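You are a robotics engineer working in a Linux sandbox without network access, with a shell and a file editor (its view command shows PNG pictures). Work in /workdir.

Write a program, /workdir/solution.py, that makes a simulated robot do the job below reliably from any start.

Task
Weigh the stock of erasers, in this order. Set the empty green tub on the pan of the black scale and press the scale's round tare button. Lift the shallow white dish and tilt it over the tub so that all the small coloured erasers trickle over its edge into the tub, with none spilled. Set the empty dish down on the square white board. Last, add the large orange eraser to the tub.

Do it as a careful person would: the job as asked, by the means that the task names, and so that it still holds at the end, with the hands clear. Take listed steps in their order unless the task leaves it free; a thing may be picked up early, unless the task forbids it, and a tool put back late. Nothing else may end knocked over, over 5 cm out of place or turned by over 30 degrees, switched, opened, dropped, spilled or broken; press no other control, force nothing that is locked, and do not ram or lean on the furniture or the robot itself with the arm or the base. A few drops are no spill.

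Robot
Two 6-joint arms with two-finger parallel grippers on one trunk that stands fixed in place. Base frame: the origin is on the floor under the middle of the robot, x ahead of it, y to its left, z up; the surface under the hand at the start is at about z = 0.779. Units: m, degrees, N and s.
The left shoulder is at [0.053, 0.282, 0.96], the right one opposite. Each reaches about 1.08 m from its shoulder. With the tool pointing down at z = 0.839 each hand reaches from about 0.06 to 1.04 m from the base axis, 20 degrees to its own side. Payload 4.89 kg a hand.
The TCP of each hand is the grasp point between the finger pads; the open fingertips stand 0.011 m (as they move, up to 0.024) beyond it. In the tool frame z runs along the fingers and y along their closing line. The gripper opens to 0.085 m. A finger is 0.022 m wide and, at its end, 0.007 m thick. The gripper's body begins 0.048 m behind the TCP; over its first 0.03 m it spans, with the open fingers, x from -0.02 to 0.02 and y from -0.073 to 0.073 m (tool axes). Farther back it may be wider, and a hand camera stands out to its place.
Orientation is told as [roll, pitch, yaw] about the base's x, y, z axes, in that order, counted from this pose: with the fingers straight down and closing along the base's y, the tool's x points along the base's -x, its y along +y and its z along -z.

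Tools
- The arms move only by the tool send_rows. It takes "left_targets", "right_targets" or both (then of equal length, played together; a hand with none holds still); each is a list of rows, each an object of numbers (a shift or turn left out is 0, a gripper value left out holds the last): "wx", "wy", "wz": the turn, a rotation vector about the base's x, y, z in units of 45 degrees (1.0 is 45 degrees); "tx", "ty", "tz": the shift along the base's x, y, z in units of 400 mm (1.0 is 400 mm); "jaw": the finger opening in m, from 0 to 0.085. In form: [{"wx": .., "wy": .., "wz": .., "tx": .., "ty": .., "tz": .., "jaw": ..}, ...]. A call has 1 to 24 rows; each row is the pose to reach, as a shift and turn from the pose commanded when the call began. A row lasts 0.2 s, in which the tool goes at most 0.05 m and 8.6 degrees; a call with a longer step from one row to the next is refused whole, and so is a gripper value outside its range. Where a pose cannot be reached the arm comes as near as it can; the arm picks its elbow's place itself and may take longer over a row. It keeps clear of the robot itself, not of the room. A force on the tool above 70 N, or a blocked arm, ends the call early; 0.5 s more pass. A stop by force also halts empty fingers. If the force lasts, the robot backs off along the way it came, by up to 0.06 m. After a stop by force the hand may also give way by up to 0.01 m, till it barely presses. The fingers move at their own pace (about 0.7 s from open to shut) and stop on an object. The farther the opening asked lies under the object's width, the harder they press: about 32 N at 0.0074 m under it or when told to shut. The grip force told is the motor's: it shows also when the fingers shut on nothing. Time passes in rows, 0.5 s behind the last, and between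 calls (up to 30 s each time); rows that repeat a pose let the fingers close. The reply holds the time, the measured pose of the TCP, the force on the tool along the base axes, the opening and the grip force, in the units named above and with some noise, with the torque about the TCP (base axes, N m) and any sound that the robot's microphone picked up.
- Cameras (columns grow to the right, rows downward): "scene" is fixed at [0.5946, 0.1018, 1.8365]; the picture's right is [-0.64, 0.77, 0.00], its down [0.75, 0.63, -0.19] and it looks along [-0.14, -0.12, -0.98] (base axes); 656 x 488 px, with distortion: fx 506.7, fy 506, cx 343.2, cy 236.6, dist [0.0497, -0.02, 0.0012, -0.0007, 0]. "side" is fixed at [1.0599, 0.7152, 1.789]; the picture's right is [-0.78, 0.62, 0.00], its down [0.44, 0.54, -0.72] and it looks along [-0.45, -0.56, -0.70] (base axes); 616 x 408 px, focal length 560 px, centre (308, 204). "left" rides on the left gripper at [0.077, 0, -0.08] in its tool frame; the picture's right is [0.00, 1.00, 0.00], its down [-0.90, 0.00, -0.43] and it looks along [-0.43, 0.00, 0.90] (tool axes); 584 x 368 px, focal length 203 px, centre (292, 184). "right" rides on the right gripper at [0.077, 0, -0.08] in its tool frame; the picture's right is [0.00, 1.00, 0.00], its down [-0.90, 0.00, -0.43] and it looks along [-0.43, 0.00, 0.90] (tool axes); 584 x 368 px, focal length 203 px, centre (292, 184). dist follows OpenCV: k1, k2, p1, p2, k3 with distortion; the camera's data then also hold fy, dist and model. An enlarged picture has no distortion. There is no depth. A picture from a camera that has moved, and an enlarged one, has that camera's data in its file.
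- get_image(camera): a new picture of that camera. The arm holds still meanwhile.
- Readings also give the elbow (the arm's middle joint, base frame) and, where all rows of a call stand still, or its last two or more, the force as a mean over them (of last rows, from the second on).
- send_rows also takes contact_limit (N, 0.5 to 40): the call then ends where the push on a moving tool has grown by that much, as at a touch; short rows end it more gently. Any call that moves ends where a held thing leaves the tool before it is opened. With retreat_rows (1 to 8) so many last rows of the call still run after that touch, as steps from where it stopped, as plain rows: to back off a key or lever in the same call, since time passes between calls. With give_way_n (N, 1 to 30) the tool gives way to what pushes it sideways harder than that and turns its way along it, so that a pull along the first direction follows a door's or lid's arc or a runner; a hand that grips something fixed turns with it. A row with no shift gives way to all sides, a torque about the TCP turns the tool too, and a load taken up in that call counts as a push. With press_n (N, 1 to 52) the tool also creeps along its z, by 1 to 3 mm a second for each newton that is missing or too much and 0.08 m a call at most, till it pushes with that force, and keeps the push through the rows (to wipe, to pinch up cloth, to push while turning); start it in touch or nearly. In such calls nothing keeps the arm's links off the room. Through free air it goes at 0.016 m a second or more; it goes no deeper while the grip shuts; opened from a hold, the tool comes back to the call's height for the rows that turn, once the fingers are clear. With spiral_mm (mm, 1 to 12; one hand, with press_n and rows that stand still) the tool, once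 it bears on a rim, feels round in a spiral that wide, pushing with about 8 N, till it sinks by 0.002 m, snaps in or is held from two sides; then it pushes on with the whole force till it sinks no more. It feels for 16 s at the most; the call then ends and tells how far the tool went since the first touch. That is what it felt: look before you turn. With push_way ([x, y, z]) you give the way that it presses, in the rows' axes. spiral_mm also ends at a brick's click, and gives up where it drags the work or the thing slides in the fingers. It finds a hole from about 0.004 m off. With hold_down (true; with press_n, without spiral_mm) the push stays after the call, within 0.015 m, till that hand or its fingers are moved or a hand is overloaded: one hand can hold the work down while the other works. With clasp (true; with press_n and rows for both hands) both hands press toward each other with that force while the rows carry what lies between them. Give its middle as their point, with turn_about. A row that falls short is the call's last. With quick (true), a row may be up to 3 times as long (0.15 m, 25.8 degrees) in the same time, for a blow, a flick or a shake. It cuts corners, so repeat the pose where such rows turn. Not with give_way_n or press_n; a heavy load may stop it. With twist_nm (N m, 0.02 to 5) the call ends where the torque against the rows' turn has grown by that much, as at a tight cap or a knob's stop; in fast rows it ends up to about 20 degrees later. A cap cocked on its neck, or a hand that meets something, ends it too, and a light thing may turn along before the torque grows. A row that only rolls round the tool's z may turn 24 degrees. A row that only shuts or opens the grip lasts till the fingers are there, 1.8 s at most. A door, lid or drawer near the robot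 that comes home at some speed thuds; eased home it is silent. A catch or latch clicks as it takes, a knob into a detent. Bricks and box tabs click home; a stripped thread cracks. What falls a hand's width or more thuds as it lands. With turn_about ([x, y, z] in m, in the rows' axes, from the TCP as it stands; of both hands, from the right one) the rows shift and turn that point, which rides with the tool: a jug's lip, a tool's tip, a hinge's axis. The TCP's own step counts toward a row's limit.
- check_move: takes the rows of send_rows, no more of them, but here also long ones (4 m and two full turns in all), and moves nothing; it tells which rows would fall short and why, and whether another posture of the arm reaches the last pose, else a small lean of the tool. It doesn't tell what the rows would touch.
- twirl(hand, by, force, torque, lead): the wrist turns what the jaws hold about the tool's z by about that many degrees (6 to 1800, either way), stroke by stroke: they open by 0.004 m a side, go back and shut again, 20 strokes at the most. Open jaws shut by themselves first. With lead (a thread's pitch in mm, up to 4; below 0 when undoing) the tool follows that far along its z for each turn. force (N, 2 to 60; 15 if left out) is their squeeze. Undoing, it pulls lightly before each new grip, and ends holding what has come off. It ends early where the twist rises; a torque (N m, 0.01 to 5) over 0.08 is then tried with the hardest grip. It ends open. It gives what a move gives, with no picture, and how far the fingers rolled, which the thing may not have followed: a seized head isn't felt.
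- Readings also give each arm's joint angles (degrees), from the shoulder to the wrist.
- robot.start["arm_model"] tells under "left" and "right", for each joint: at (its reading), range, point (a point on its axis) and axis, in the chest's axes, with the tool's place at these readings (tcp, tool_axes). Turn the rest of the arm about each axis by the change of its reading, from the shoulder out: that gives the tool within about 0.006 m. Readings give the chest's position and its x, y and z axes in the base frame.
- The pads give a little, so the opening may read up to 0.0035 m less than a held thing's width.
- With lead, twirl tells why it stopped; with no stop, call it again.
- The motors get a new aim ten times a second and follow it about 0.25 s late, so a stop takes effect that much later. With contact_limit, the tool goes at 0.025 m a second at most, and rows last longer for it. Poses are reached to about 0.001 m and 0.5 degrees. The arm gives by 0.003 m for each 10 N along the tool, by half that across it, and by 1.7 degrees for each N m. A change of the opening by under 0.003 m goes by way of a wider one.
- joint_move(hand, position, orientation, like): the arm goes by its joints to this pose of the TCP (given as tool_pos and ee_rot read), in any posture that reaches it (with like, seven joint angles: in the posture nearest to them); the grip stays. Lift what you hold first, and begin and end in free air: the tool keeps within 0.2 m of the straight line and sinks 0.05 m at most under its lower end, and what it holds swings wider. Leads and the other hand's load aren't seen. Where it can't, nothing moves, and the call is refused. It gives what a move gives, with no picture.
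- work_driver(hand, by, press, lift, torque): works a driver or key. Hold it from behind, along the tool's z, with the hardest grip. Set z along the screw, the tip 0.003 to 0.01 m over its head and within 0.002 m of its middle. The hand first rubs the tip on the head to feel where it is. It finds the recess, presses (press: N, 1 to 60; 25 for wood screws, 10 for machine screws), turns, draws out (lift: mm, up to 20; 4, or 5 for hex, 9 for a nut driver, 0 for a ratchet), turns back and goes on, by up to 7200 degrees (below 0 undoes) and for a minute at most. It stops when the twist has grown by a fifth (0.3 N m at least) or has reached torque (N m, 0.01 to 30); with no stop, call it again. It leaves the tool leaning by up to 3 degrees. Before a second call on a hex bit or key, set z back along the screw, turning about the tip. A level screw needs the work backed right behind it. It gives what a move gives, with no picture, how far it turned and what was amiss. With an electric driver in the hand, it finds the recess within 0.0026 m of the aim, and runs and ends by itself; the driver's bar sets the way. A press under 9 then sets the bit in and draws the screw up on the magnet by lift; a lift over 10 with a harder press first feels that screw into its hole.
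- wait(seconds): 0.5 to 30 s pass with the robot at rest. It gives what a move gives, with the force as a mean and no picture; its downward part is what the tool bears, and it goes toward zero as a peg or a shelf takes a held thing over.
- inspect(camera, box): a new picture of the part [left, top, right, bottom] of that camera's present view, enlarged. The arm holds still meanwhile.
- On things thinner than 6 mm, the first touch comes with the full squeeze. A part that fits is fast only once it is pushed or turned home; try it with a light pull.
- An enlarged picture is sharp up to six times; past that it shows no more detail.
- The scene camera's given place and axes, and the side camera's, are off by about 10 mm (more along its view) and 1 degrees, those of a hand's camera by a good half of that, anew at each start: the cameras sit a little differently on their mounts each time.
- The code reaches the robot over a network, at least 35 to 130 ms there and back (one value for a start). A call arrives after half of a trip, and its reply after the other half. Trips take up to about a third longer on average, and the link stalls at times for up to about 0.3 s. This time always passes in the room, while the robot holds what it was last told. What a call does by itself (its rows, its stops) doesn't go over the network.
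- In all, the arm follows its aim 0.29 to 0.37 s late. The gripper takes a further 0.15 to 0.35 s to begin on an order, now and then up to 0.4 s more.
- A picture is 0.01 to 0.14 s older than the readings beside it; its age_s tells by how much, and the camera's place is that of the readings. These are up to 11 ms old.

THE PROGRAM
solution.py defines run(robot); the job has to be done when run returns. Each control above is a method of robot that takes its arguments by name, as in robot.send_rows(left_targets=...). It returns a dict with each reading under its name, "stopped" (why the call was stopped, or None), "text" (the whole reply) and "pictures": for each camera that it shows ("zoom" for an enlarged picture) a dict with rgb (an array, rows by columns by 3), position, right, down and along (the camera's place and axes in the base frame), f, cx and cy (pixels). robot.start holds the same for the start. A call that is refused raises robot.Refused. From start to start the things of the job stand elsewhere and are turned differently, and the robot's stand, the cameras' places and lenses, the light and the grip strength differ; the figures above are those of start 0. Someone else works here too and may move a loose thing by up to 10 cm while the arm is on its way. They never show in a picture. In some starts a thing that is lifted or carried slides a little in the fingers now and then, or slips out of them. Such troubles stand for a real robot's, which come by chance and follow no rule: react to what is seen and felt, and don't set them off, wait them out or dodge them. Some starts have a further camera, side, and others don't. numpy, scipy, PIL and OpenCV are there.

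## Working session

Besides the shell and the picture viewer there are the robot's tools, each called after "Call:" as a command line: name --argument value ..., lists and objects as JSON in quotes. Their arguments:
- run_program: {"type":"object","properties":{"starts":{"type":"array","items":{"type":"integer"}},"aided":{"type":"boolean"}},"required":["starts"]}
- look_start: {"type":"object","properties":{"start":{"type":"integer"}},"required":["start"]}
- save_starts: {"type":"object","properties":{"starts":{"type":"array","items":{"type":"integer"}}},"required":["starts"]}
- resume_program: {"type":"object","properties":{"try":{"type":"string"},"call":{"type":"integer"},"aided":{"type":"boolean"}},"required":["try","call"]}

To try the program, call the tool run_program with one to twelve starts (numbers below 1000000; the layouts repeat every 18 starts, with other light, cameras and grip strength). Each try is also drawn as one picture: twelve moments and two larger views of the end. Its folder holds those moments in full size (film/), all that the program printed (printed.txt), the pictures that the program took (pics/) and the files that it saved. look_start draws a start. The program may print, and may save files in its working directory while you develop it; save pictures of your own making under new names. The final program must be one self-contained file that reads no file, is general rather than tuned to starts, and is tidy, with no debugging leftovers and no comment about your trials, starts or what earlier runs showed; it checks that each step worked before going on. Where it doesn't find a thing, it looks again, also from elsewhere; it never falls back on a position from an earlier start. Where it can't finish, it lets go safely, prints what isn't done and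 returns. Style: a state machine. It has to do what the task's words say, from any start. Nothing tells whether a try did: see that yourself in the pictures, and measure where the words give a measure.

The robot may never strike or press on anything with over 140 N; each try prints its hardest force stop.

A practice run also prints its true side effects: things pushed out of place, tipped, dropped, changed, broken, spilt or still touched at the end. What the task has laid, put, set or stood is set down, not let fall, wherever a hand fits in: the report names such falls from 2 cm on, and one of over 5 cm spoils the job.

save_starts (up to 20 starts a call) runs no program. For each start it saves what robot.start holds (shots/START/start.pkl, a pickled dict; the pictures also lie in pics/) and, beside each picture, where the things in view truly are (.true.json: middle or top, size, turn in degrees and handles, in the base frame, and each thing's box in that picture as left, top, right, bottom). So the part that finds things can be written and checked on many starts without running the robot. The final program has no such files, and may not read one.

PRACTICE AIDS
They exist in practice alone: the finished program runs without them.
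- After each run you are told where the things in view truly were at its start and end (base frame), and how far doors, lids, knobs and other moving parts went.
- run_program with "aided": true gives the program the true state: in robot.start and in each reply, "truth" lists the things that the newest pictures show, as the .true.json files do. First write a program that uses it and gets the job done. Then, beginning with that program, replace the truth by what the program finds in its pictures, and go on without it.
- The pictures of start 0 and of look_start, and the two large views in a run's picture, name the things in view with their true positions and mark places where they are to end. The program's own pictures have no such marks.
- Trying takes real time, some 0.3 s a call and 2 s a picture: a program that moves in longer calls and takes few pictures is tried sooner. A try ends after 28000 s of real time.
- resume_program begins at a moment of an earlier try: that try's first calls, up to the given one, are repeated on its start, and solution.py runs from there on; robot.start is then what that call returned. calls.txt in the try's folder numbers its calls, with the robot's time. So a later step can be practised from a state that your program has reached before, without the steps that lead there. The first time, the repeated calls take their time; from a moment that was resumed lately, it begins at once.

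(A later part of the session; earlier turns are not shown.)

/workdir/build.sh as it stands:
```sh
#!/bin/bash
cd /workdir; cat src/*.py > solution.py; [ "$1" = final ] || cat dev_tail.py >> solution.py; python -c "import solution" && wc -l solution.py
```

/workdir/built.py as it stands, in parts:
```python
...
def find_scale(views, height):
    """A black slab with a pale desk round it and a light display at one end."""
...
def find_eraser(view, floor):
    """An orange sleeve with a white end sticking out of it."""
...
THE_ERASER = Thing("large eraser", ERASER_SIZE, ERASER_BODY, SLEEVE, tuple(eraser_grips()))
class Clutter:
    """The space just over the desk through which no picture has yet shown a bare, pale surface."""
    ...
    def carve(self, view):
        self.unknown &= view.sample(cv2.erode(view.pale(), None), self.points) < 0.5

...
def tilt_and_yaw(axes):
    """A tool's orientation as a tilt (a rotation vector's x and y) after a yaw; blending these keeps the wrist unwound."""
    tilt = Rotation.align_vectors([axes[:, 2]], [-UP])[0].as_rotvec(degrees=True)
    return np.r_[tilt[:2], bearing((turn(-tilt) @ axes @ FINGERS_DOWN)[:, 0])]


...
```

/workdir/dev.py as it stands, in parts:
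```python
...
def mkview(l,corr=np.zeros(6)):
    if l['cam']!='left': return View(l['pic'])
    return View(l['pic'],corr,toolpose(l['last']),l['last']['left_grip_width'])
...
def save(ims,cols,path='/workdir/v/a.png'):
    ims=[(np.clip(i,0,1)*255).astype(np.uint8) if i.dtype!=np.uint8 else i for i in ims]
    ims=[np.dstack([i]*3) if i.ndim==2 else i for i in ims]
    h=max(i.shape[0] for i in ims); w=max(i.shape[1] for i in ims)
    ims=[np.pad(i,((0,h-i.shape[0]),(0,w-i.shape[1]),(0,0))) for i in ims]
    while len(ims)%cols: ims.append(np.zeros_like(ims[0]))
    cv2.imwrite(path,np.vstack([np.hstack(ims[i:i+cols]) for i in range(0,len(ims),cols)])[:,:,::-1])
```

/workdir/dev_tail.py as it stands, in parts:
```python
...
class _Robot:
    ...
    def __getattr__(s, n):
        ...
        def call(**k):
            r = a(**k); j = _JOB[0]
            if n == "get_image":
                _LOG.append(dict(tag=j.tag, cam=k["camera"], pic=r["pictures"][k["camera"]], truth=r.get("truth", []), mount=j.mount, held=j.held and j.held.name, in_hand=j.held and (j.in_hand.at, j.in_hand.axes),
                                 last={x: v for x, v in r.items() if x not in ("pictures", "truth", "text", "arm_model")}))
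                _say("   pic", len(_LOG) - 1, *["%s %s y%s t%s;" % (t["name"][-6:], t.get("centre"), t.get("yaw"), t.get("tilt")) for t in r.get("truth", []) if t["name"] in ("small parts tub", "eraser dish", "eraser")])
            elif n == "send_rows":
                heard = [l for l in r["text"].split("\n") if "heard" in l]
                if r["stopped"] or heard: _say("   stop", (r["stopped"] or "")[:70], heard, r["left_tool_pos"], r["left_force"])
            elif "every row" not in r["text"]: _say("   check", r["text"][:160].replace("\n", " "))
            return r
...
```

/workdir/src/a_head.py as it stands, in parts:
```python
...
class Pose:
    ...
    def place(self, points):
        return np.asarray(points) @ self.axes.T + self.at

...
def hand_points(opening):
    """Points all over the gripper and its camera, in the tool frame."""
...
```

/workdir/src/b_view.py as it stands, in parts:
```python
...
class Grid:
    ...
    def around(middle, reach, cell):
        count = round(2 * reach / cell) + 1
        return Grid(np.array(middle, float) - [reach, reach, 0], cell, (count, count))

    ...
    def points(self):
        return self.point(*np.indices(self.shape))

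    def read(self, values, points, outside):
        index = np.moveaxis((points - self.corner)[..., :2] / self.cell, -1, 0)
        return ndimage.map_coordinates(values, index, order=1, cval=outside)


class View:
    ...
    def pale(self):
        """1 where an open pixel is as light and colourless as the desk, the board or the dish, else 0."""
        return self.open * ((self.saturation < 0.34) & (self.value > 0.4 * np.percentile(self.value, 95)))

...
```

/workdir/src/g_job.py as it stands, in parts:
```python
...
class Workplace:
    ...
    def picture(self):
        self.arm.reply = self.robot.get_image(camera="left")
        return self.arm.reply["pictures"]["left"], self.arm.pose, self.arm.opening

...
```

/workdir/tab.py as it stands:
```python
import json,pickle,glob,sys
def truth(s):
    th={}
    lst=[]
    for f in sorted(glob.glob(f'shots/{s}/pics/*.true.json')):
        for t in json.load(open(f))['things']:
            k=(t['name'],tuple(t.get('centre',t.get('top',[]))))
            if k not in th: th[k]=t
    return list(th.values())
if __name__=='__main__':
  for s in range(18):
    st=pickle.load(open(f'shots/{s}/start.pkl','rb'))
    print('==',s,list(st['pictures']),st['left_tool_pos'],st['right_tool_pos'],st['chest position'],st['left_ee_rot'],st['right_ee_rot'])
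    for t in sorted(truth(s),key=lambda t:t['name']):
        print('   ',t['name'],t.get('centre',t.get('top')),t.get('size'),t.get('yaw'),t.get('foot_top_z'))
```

```bash
cd /workdir && python - <<'E'
s=open('src/g_job.py').read()
s=s.replace('''        self.arm.reply = self.robot.get_image(camera="left")
        return self.arm.reply["pictures"]["left"], self.arm.pose, self.arm.opening''','''        return self.robot.get_image(camera="left")["pictures"]["left"], self.arm.pose, self.arm.opening''')
open('src/g_job.py','w').write(s)
s=open('dev_tail.py').read()
s=s.replace('last={x: v for x, v in r.items() if','last={x: v for x, v in j.arm.reply.items() if')
open('dev_tail.py','w').write(s)
E
./build.sh
```

```text
1184 solution.py
```

Call:
run_program --starts '[14]' --aided true

```text
start 14: the program ran to its end; ended at 227 s after 144 calls; force stops 0; side effects: none; picture: runs/007_start14/film.png
truly, at the start (base frame, m): small parts tub middle [0.653, -0.155, 0.812], turned -33.0 degrees; kitchen scale pan top [0.758, 0.23, 0.778], turned -90.0 degrees; kitchen scale tare button middle [0.654, 0.175, 0.779], slid to -0.0 (shut 0.0, open 0.002); eraser dish middle [0.52, 0.23, 0.77], turned -90.0 degrees; small block eraser middle [0.508, 0.25, 0.768], turned -90.0 degrees; small block eraser middle [0.508, 0.21, 0.768], turned -90.0 degrees; small block eraser middle [0.534, 0.25, 0.768], turned -90.0 degrees; small block eraser middle [0.534, 0.21, 0.768], turned -90.0 degrees; square work board middle [0.711, -0.051, 0.782], turned -89.0 degrees; eraser middle [0.933, 0.166, 0.766], turned 170.0 degrees; shavings bin middle [0.51, 0.453, 0.859], turned -96.0 degrees; electric pencil sharpener middle [0.523, 0.441, 0.84],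 turned -96.0 degrees; small barrel plug middle [0.514, 0.387, 0.781], turned -6.0 degrees; unsharpened pencil middle [0.669, 0.082, 0.789], turned -176.0 degrees; unsharpened pencil middle [0.671, 0.062, 0.789], turned -177.0 degrees; unsharpened pencil middle [0.675, 0.053, 0.789], turned -177.0 degrees
truly, at the end (base frame, m): small parts tub middle [0.76, 0.23, 0.805], turned -97.0 degrees; kitchen scale pan top [0.758, 0.23, 0.778], turned -90.0 degrees; kitchen scale tare button middle [0.654, 0.175, 0.779], slid to -0.0 (shut 0.0, open 0.002); eraser dish middle [0.766, -0.122, 0.795], turned -152.0 degrees; small block eraser middle [0.748, 0.225, 0.786], turned -97.0 degrees; small block eraser middle [0.752, 0.257, 0.786], turned 83.0 degrees; small block eraser middle [0.773, 0.219, 0.786], turned -97.0 degrees; small block eraser middle [0.778, 0.255, 0.786], turned 84.0 degrees; square work board middle [0.711, -0.051, 0.782], turned -89.0 degrees; eraser middle [0.933, 0.166, 0.766], turned 170.0 degrees; sharpened pencil middle [0.938, 0.087, 0.82], turned -170.0 degrees; sharpened pencil middle [0.94, 0.022, 0.82], turned -171.0 degrees; unsharpened pencil middle [0.946, -0.009, 0.82], turned -171.0 degrees; pencil tray middle [0.943, -0.021, 0.802], turned -88.0 degrees; kitchen scale middle [0.74, 0.23, 0.769], turned -90.0 degrees; unsharpened pencil middle [0.951, -0.041, 0.82], turned -171.0 degrees
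truly, parts that move: kitchen scale tare button slides from 0 (shut) to 2 (open) mm: -0 at the start, -0 to 1.4 on the way, -0 at the end
ADD_ERASER: the fingers met something on the way down to the large eraser
ADD_ERASER: the fingers met something on the way down to the large eraser
ADD_ERASER: the fingers met something on the way down to the large eraser
ADD_ERASER: the fingers met something on the way down to the large eraser
ADD_ERASER: the fingers met something on the way down to the large eraser
ADD_ERASER: the fingers met something on the way down to the large eraser
ADD_ERASER: the fingers met something on the way down to the large eraser
Not done: add the large eraser
```

```bash
cd /workdir && cut -c1-210 runs/007_start14/log.txt | head -135
```

```text
   0.0 == survey
   6.2    pic 0 ts tub [0.653, -0.155, 0.812] y-33.0 t0; r dish [0.52, 0.23, 0.77] y-90.0 t0; eraser [0.933, 0.166, 0.766] y170.0 t0;
   9.5    pic 1 ts tub [0.653, -0.155, 0.812] y-33.0 t0; r dish [0.52, 0.23, 0.77] y-90.0 t0; eraser [0.933, 0.166, 0.766] y170.0 t0;
  13.1    pic 2 ts tub [0.653, -0.155, 0.812] y-33.0 t0; r dish [0.52, 0.23, 0.77] y-90.0 t0; eraser [0.933, 0.166, 0.766] y170.0 t0;
  16.7    pic 3 ts tub [0.653, -0.155, 0.812] y-33.0 t0; r dish [0.52, 0.23, 0.77] y-90.0 t0; eraser [0.933, 0.166, 0.766] y170.0 t0;
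  19.2    pic 4 ts tub [0.653, -0.155, 0.812] y-33.0 t0; r dish [0.52, 0.23, 0.77] y-90.0 t0; eraser [0.933, 0.166, 0.766] y170.0 t0;
  21.8    pic 5 ts tub [0.653, -0.155, 0.812] y-33.0 t0; r dish [0.52, 0.23, 0.77] y-90.0 t0; eraser [0.933, 0.166, 0.766] y170.0 t0;
  25.3    pic 6 ts tub [0.653, -0.155, 0.812] y-33.0 t0; r dish [0.52, 0.23, 0.77] y-90.0 t0; eraser [0.933, 0.166, 0.766] y170.0 t0;
  25.3    mount [-0.0009, -0.0068, 0.005, 0.791, 0.0831, -0.4335] 57
  25.3    spot ('tub', '[0.6534, -0.1545, 0.8417] y-33 t0')
  25.3    spot ('dish', None)
  25.3    spot ('dish', None)
  25.3    spot ('dish', '[0.5208, 0.2304, 0.7811] y90 t0')
  25.3    spot ('large eraser', None)
  25.3    spot ('large eraser', None)
  25.3    spot ('large eraser', '[0.9325, 0.1664, 0.7731] y172 t0')
  25.3 == place_tub
  25.3    choose_grip ('tub', [4], [-18.0, -18.0, -32.0])
  34.1    pic 7 ts tub [0.653, -0.155, 0.812] y-33.0 t0; r dish [0.52, 0.23, 0.77] y-90.0 t0; eraser [0.933, 0.166, 0.766] y170.0 t0;
  34.1    spot ('tub', '[0.6523, -0.154, 0.8417] y-33 t0')
  43.3    pic 8 ts tub [0.653, -0.154, 0.834] y-33.0 t1; r dish [0.52, 0.23, 0.77] y-90.0 t0; eraser [0.933, 0.166, 0.766] y170.0 t0;
  43.3    gauge ('[0.6542, -0.1549, 0.8612] y-35 t0', 'slide', [-2.0, 1.0, 3.0], [1.0, -0.0, 2.0], 0.0027)
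  49.7    pic 9 ts tub [0.759, 0.231, 0.835] y-96.0 t0; r dish [0.52, 0.23, 0.77] y-90.0 t0; eraser [0.933, 0.166, 0.766] y170.0 t0;
  49.7    gauge ('[0.7577, 0.2313, 0.8621] y-98 t0', 'slide', [-1.0, 0.0, 2.0], [0.0, -0.0, 2.0], 0.0027)
  51.5    stop stopped in row 10 (left hand): the force on the tool changed by as muc [] [0.799, 0.2256, 0.8278] [0.2, -0.5, 0.4]
  57.9    pic 10 ts tub [0.76, 0.229, 0.805] y-96.0 t0; r dish [0.52, 0.23, 0.77] y-90.0 t0; eraser [0.933, 0.166, 0.766] y170.0 t0;
  57.9    spot ('tub', '[0.7611, 0.231, 0.8341] y83 t0')
  57.9 == tare
  64.6    pic 11 ts tub [0.76, 0.229, 0.805] y-96.0 t0; r dish [0.52, 0.23, 0.77] y-90.0 t0; eraser [0.933, 0.166, 0.766] y170.0 t0;
  66.7    stop stopped in row 10 (left hand): the force on the tool changed by as muc ['heard: click'] [0.6542, 0.1755, 0.8028] [-1.1, 0.5, 2.6]
  71.1    pic 12 ts tub [0.76, 0.229, 0.805] y-96.0 t0; r dish [0.52, 0.23, 0.77] y-90.0 t0; eraser [0.933, 0.166, 0.766] y170.0 t0;
  71.1    display 0.028500000000000025
  75.3    pic 13 ts tub [0.76, 0.229, 0.805] y-96.0 t0; r dish [0.52, 0.23, 0.77] y-90.0 t0; eraser [0.933, 0.166, 0.766] y170.0 t0;
  75.3    spot ('tub', '[0.7586, 0.2285, 0.8341] y84 t0')
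  75.3 == take_dish
  78.6    pic 14 ts tub [0.76, 0.229, 0.805] y-96.0 t0; r dish [0.52, 0.23, 0.77] y-90.0 t0; eraser [0.933, 0.166, 0.766] y170.0 t0;
  78.6    choose_grip ('dish', [0], [55.0, -0.0, -90.0])
  83.7    pic 15 ts tub [0.76, 0.229, 0.805] y-96.0 t0; r dish [0.52, 0.23, 0.77] y-90.0 t0; eraser [0.933, 0.166, 0.766] y170.0 t0;
  83.7    spot ('dish', '[0.5209, 0.23, 0.7811] y90 t0')
  93.1    pic 16 ts tub [0.76, 0.229, 0.805] y-96.0 t0; r dish [0.522, 0.23, 0.791] y-90.0 t0; eraser [0.933, 0.166, 0.766] y170.0 t0;
  93.1    gauge ('[0.5227, 0.2297, 0.7993] y90 t1', 'slide', [-2.0, 1.0, 2.0], [-0.0, 1.0, 0.0], 0.0748)
  93.1 == pour
 100.3    pic 17 ts tub [0.76, 0.229, 0.805] y-96.0 t0; r dish [0.748, 0.148, 0.854] y-97.0 t2; eraser [0.933, 0.166, 0.766] y170.0 t0;
 100.3    gauge ('[0.7492, 0.1492, 0.8657] y83 t4', 'slide', [1.0, 1.0, 1.0], [0.0, -3.0, 0.0], 0.0748)
 100.3    erasers_in_dish ['blue', 'green', 'orange', 'pink']
 100.3    follow_tub (True, '[0.7613, 0.231, 0.8341] y85 t0')
 103.3    pic 18 ts tub [0.76, 0.229, 0.805] y-96.0 t0; r dish [0.754, 0.156, 0.882] y-95.0 t37; eraser [0.933, 0.166, 0.766] y170.0 t0;
 103.3    gauge ('[0.7555, 0.1628, 0.8905] y86 t38', 'slide', [-0.0, 1.0, 1.0], [0.0, -1.0, 0.0], 0.0748)
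 103.3    erasers_in_dish ['blue', 'green', 'orange', 'pink']
 103.3    follow_tub (True, '[0.7612, 0.2289, 0.8341] y85 t0')
 106.1    pic 19 ts tub [0.76, 0.229, 0.805] y-96.0 t0; r dish [0.756, 0.174, 0.893] y-96.0 t72; eraser [0.933, 0.166, 0.766] y170.0 t0;
 106.1    gauge ('[0.7579, 0.1839, 0.8942] y85 t73', 'slide', [0.0, 1.0, 2.0], [0.0, -2.0, 0.0], 0.0748)
 106.1    erasers_in_dish ['blue', 'green', 'orange', 'pink']
 106.1    follow_tub (True, '[0.7601, 0.2313, 0.8341] y83 t0')
 109.1    pic 20 ts tub [0.76, 0.229, 0.805] y-96.0 t0; r dish [0.753, 0.19, 0.893] y-99.0 t86; eraser [0.933, 0.166, 0.766] y170.0 t0;
 109.1    gauge ('[0.7543, 0.1993, 0.8937] y83 t84', 'slide', [-1.0, 1.0, 1.0], [0.0, 2.0, 0.0], 0.0748)
 109.1    stop  ['heard: thud'] [0.7589, 0.2177, 0.9153] [0.2, 0.2, 0.3]
 111.9    pic 21 ts tub [0.76, 0.23, 0.805] y-97.0 t0; r dish [0.757, 0.202, 0.893] y84.0 t104; eraser [0.933, 0.166, 0.766] y170.0 t0;
 111.9    gauge ('[0.7589, 0.2129, 0.8909] y-97 t104', 'slide', [0.0, 1.0, -0.0], [0.0, -1.0, 0.0], 0.0748)
 115.4    pic 22 ts tub [0.76, 0.23, 0.805] y-97.0 t0; r dish [0.757, 0.217, 0.891] y83.0 t120; eraser [0.933, 0.166, 0.766] y170.0 t0;
 115.4    gauge ('[0.7592, 0.2271, 0.8854] y-97 t119', 'slide', [0.0, 1.0, -0.0], [0.0, 1.0, 0.0], 0.0748)
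 115.4    erasers_in_dish []
 120.8 == put_dish
 125.0    pic 23 ts tub [0.76, 0.23, 0.805] y-97.0 t0; r dish [0.767, -0.122, 0.814] y-152.0 t1; eraser [0.933, 0.166, 0.766] y170.0 t0;
 125.0    gauge ('[0.7687, -0.121, 0.8236] y28 t1', 'slide', [-1.0, 0.0, 2.0], [-0.0, -0.0, 0.0], 0.0748)
 126.6    stop stopped in row 10 (left hand): the force on the tool changed by as muc [] [0.744, -0.134, 0.8058] [0.4, 0.2, 1.8]
 133.0    pic 24 ts tub [0.76, 0.23, 0.805] y-97.0 t0; r dish [0.766, -0.122, 0.795] y-152.0 t0; eraser [0.933, 0.166, 0.766] y170.0 t0;
 133.0    spot ('dish', '[0.7671, -0.1219, 0.8067] y28 t0')
 133.0 == check_tub
 141.7    pic 25 ts tub [0.76, 0.23, 0.805] y-97.0 t0; r dish [0.766, -0.122, 0.795] y-152.0 t0; eraser [0.933, 0.166, 0.766] y170.0 t0;
 141.7    spot ('tub', '[0.7584, 0.2298, 0.8341] y83 t0')
 141.7 == add_eraser
 144.1    pic 26 ts tub [0.76, 0.23, 0.805] y-97.0 t0; r dish [0.766, -0.122, 0.795] y-152.0 t0; eraser [0.933, 0.166, 0.766] y170.0 t0;
 144.1    spot ('large eraser', '[0.9327, 0.1661, 0.7731] y170 t0')
 144.1    choose_grip ('large eraser', [6], [-4.0, -20.0, -10.0])
 146.6    pic 27 ts tub [0.76, 0.23, 0.805] y-97.0 t0; r dish [0.766, -0.122, 0.795] y-152.0 t0; eraser [0.933, 0.166, 0.766] y170.0 t0;
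 146.6    spot ('large eraser', '[0.9325, 0.1663, 0.7731] y170 t0')
 148.4    stop stopped in row 12 (left hand): the force on the tool changed by as muc [] [0.9298, 0.1658, 0.8047] [-0.3, 0.2, 0.6]
 151.3    recover (<State.ADD_ERASER: 9>, "Setback('the fingers met something on the way down to the large eraser')", <State.ADD_ERASER: 9>)
 151.3 == add_eraser
 155.6    pic 28 ts tub [0.76, 0.23, 0.805] y-97.0 t0; r dish [0.766, -0.122, 0.795] y-152.0 t0; eraser [0.933, 0.166, 0.766] y170.0 t0;
 155.6    spot ('large eraser', '[0.9326, 0.1663, 0.7731] y170 t0')
 155.6    choose_grip ('large eraser', [6], [-4.0, -20.0, -10.0])
 158.2    pic 29 ts tub [0.76, 0.23, 0.805] y-97.0 t0; r dish [0.766, -0.122, 0.795] y-152.0 t0; eraser [0.933, 0.166, 0.766] y170.0 t0;
 158.2    spot ('large eraser', '[0.9324, 0.1661, 0.7731] y170 t0')
 160.0    stop stopped in row 13 (left hand): the force on the tool changed by as muc [] [0.9294, 0.1697, 0.8002] [-0.4, -0.2, 2.0]
 163.2    recover (<State.ADD_ERASER: 9>, "Setback('the fingers met something on the way down to the large eraser')", <State.ADD_ERASER: 9>)
 163.2 == add_eraser
 167.4    pic 30 ts tub [0.76, 0.23, 0.805] y-97.0 t0; r dish [0.766, -0.122, 0.795] y-152.0 t0; eraser [0.933, 0.166, 0.766] y170.0 t0;
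 167.4    spot ('large eraser', '[0.9328, 0.1659, 0.7731] y171 t0')
 167.4    choose_grip ('large eraser', [6], [-3.0, -20.0, -9.0])
 170.0    pic 31 ts tub [0.76, 0.23, 0.805] y-97.0 t0; r dish [0.766, -0.122, 0.795] y-152.0 t0; eraser [0.933, 0.166, 0.766] y170.0 t0;
 170.0    spot ('large eraser', '[0.9325, 0.166, 0.7731] y170 t0')
 171.8    stop stopped in row 12 (left hand): the force on the tool changed by as muc [] [0.9277, 0.1659, 0.8023] [0.1, -0.5, 0.9]
 174.7    recover (<State.ADD_ERASER: 9>, "Setback('the fingers met something on the way down to the large eraser')", <State.ADD_ERASER: 9>)
 174.7 == add_eraser
 179.0    pic 32 ts tub [0.76, 0.23, 0.805] y-97.0 t0; r dish [0.766, -0.122, 0.795] y-152.0 t0; eraser [0.933, 0.166, 0.766] y170.0 t0;
 179.0    spot ('large eraser', '[0.9328, 0.1661, 0.7731] y170 t0')
 179.0    choose_grip ('large eraser', [6], [-3.0, -20.0, -10.0])
 181.7    pic 33 ts tub [0.76, 0.23, 0.805] y-97.0 t0; r dish [0.766, -0.122, 0.795] y-152.0 t0; eraser [0.933, 0.166, 0.766] y170.0 t0;
 181.7    spot ('large eraser', '[0.9325, 0.1661, 0.7731] y170 t0')
 183.4    stop stopped in row 12 (left hand): the force on the tool changed by as muc [] [0.9289, 0.1675, 0.8019] [-0.2, 0.4, 0.2]
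 186.4    recover (<State.ADD_ERASER: 9>, "Setback('the fingers met something on the way down to the large eraser')", <State.ADD_ERASER: 9>)
 186.4 == add_eraser
 190.6    pic 34 ts tub [0.76, 0.23, 0.805] y-97.0 t0; r dish [0.766, -0.122, 0.795] y-152.0 t0; eraser [0.933, 0.166, 0.766] y170.0 t0;
 190.6    spot ('large eraser', '[0.9328, 0.166, 0.7731] y170 t0')
 190.6    choose_grip ('large eraser', [6], [-3.0, -20.0, -10.0])
 193.2    pic 35 ts tub [0.76, 0.23, 0.805] y-97.0 t0; r dish [0.766, -0.122, 0.795] y-152.0 t0; eraser [0.933, 0.166, 0.766] y170.0 t0;
 193.2    spot ('large eraser', '[0.9324, 0.1662, 0.7731] y170 t0')
 195.0    stop stopped in row 13 (left hand): the force on the tool changed by as muc [] [0.928, 0.1664, 0.801] [-0.6, -0.2, 1.3]
 198.1    recover (<State.ADD_ERASER: 9>, "Setback('the fingers met something on the way down to the large eraser')", <State.ADD_ERASER: 9>)
 198.1 == add_eraser
 202.4    pic 36 ts tub [0.76, 0.23, 0.805] y-97.0 t0; r dish [0.766, -0.122, 0.795] y-152.0 t0; eraser [0.933, 0.166, 0.766] y170.0 t0;
 202.4    spot ('large eraser', '[0.9328, 0.1664, 0.7731] y170 t0')
 202.4    choose_grip ('large eraser', [6], [-3.0, -20.0, -10.0])
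 205.1    pic 37 ts tub [0.76, 0.23, 0.805] y-97.0 t0; r dish [0.766, -0.122, 0.795] y-152.0 t0; eraser [0.933, 0.166, 0.766] y170.0 t0;
 205.1    spot ('large eraser', '[0.9326, 0.1661, 0.7731] y170 t0')
 206.8    stop stopped in row 12 (left hand): the force on the tool changed by as muc [] [0.9284, 0.1647, 0.8014] [0.6, -1.0, 1.3]
 209.9    recover (<State.ADD_ERASER: 9>, "Setback('the fingers met something on the way down to the large eraser')", <State.ADD_ERASER: 9>)
 209.9 == add_eraser
 214.1    pic 38 ts tub [0.76, 0.23, 0.805] y-97.0 t0; r dish [0.766, -0.122, 0.795] y-152.0 t0; eraser [0.933, 0.166, 0.766] y170.0 t0;
 214.1    spot ('large eraser', '[0.9329, 0.1658, 0.7731] y170 t0')
 214.1    choose_grip ('large eraser', [6], [-3.0, -20.0, -10.0])
 216.7    pic 39 ts tub [0.76, 0.23, 0.805] y-97.0 t0; r dish [0.766, -0.122, 0.795] y-152.0 t0; eraser [0.933, 0.166, 0.766] y170.0 t0;
 216.7    spot ('large eraser', '[0.9325, 0.1662, 0.7731] y170 t0')
 218.4    stop stopped in row 15 (left hand): the force on the tool changed by as muc [] [0.9268, 0.1674, 0.7942] [0.1, -0.2, 0.6]
 222.0    recover (<State.ADD_ERASER: 9>, "Setback('the fingers met something on the way down to the large eraser')", <State.ADD_ERASER: 9>)
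 226.6 scale [0.7406, 0.2295, 0.7791] y-0 t0 board [0.7113, -0.0503, 0.7867] y1 t0 visits {'ADD_ERASER': 7}
```

View /workdir/runs/007_start14/film.png

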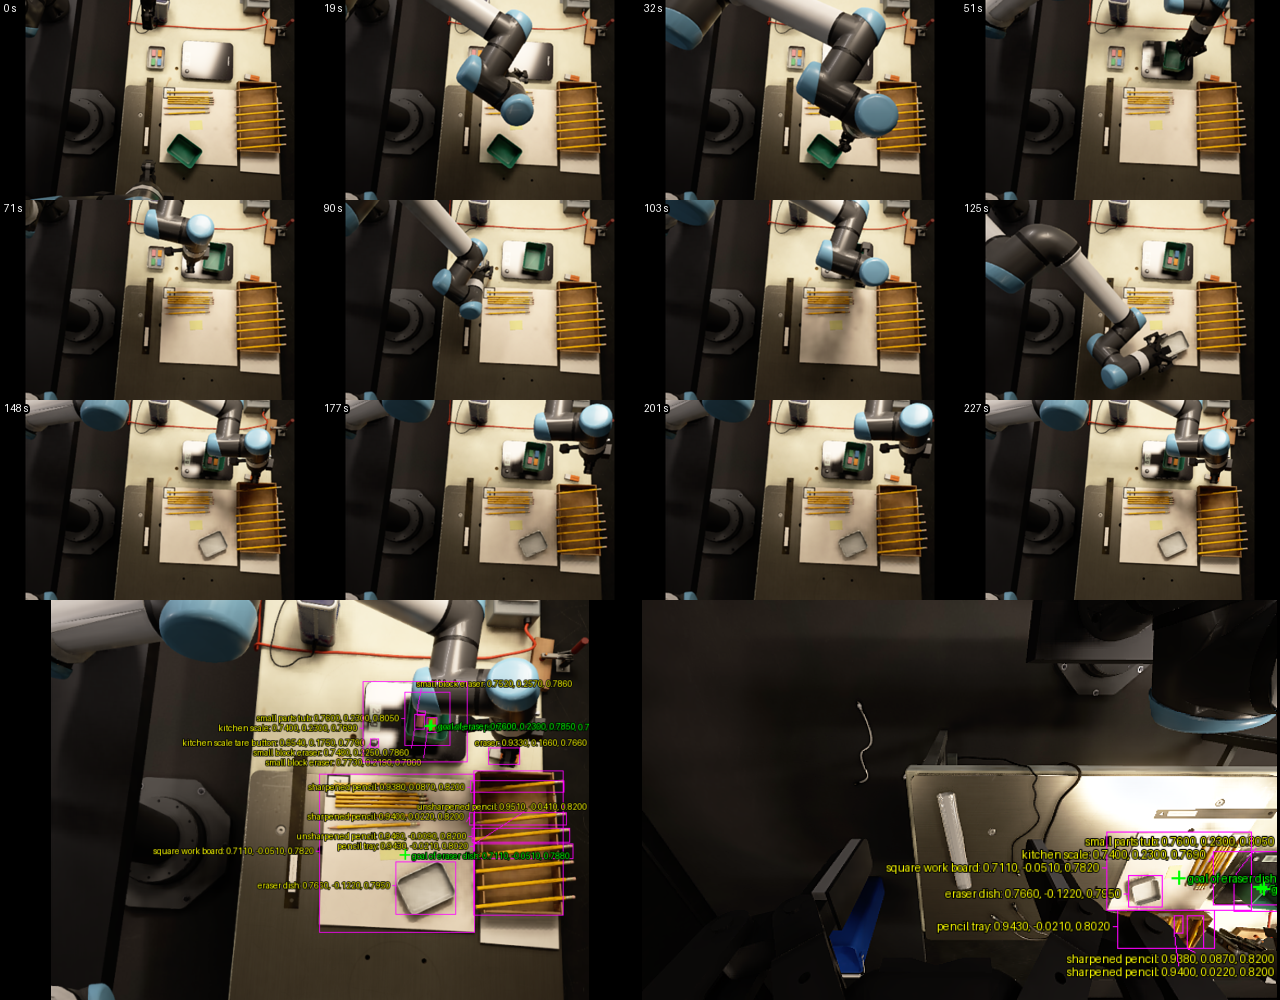

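```bash
cd /workdir && python - <<'E'
from tab import *
import collections
N={}
for s in range(18):
    for t in truth(s): N.setdefault(t['name'],t)
for n,t in N.items(): print(n,{k:v for k,v in t.items() if k not in('name','box')})
print(json.load(open(glob.glob('shots/0/pics/*scene.true.json')[0])).keys())
E
cat > t_clut.py <<'E'
from dev import *
L=pickle.load(open(sys.argv[1]+'/log.pkl','rb')); n=int(sys.argv[2]); mount=L[n]['mount']
V=[mkview(l,mount) for l in L[:7]]
sc=find_scale(V,0.779); desk=sc.at[2]-0.018; c=Clutter(desk,sc)
for l in L[:n+1]:
    if not l['held']: c.carve(mkview(l,mount))
v=mkview(L[n],mount); e=find_eraser(v,desk)
H=((c.unknown|c.scale)*(c.points[...,2]-desk)).reshape(17,241,241).max(0)
im=cv2.applyColorMap((H/0.09*255).astype(np.uint8),cv2.COLORMAP_JET)[60:220,50:210,::-1]
tree=c.around(THE_ERASER,e,[])
for i,g in enumerate(THE_ERASER.grips):
    h=e@g.hand; print(i,np.round(tilt_and_yaw(h.axes)),g.width,round(tree.query(h.place(hand_points(g.opening)))[0].min(),4))
save([cv2.resize(im,None,fx=4,fy=4,interpolation=cv2.INTER_NEAREST),np.vstack([v.rgb,np.dstack([v.pale()]*3)])],2)
E
python t_clut.py runs/007_start14 26
```

```text
small parts tub {'centre': [0.512, -0.168, 0.812], 'size': [0.115, 0.085, 0.055], 'yaw': 53.0, 'tilt': 0, 'foot_top_z': [0.785, 0.84]}
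kitchen scale pan {'top': [0.658, 0.18, 0.778], 'size': [0.146, 0.14], 'yaw': -90.0}
kitchen scale tare button {'centre': [0.554, 0.125, 0.779], 'handles': [[0.554, 0.125, 0.781]], 'moves': 'slides', 'axis': [0.0, 0.0, -1.0], 'now': -0.0, 'shut_open': [0.0, 0.002]}
eraser dish {'centre': [0.42, 0.18, 0.77], 'size': [0.1, 0.075, 0.02], 'yaw': -90.0, 'tilt': 0, 'foot_top_z': [0.76, 0.78]}
small block eraser {'centre': [0.408, 0.2, 0.768], 'size': [0.03, 0.017, 0.009], 'yaw': -90.0, 'tilt': 0, 'foot_top_z': [0.764, 0.773]}
square work board {'centre': [0.611, -0.101, 0.782], 'size': [0.305, 0.305, 0.006], 'yaw': -89.0, 'tilt': 0, 'foot_top_z': [0.779, 0.785]}
eraser {'centre': [0.797, 0.152, 0.766], 'size': [0.062, 0.022, 0.012], 'yaw': -51.0, 'tilt': 0, 'foot_top_z': [0.76, 0.772]}
shavings bin {'centre': [0.41, 0.403, 0.859], 'size': [0.062, 0.072, 0.095], 'yaw': -96.0, 'tilt': 0, 'foot_top_z': [0.812, 0.907], 'handles': [[0.379, 0.407, 0.816]]}
electric pencil sharpener {'centre': [0.423, 0.391, 0.84], 'size': [0.09, 0.078, 0.16], 'yaw': -96.0, 'tilt': 0, 'foot_top_z': [0.76, 0.92]}
small barrel plug {'centre': [0.414, 0.337, 0.781], 'size': [0.01, 0.009, 0.037], 'yaw': -6.0, 'tilt': 90, 'foot_top_z': [0.776, 0.786]}
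steel ruler {'centre': [0.403, -0.071, 0.78], 'size': [0.314, 0.029, 0.001], 'yaw': -90.0, 'tilt': 0, 'foot_top_z': [0.779, 0.78]}
sharpened pencil {'centre': [0.559, -0.055, 0.789], 'size': [0.19, 0.008, 0.007], 'yaw': -174.0, 'tilt': 180, 'foot_top_z': [0.785, 0.792]}
sticky note {'centre': [0.6, -0.152, 0.785], 'size': [0.038, 0.051, 0.0], 'yaw': -84.0, 'tilt': 0, 'foot_top_z': [0.785, 0.785]}
unsharpened pencil {'centre': [0.574, -0.064, 0.789], 'size': [0.19, 0.008, 0.007], 'yaw': -177.0, 'tilt': 120, 'foot_top_z': [0.783, 0.794]}
kitchen scale {'centre': [0.64, 0.18, 0.769], 'size': [0.17, 0.22, 0.018], 'yaw': -90.0, 'tilt': 0, 'foot_top_z': [0.76, 0.778]}
thick cable connector {'centre': [0.634, -0.474, 0.788], 'size': [0.05, 0.018, 0.018], 'yaw': 27.0, 'tilt': 0, 'foot_top_z': [0.779, 0.797]}
sharpener lead {'centre': [0.598, 0.472, 0.771], 'corners': [[0.901, 0.585, 0.839], [0.901, 0.585, 0.839], [0.423, 0.393, 0.762], [0.438, 0.292, 0.762]], 'top_z': 0.84}
dict_keys(['time_s', 'things'])
0 [  4.  20. 170.] 0.022 0.0002
1 [  1.   5. 170.] 0.022 0.0002
2 [ -2. -10. 170.] 0.022 0.0002
3 [ -20.    4. -100.] 0.062 0.0002
4 [  -5.    1. -100.] 0.062 0.0002
5 [  10.   -2. -100.] 0.062 0.0003
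6 [ -4. -20. -10.] 0.022 0.0002
7 [ -1.  -5. -10.] 0.022 0.0003
8 [  2.  10. -10.] 0.022 0.0002
9 [20. -4. 80.] 0.062 0.0005
10 [ 5. -1. 80.] 0.062 0.0003
11 [-10.   2.  80.] 0.062 0.0004
```

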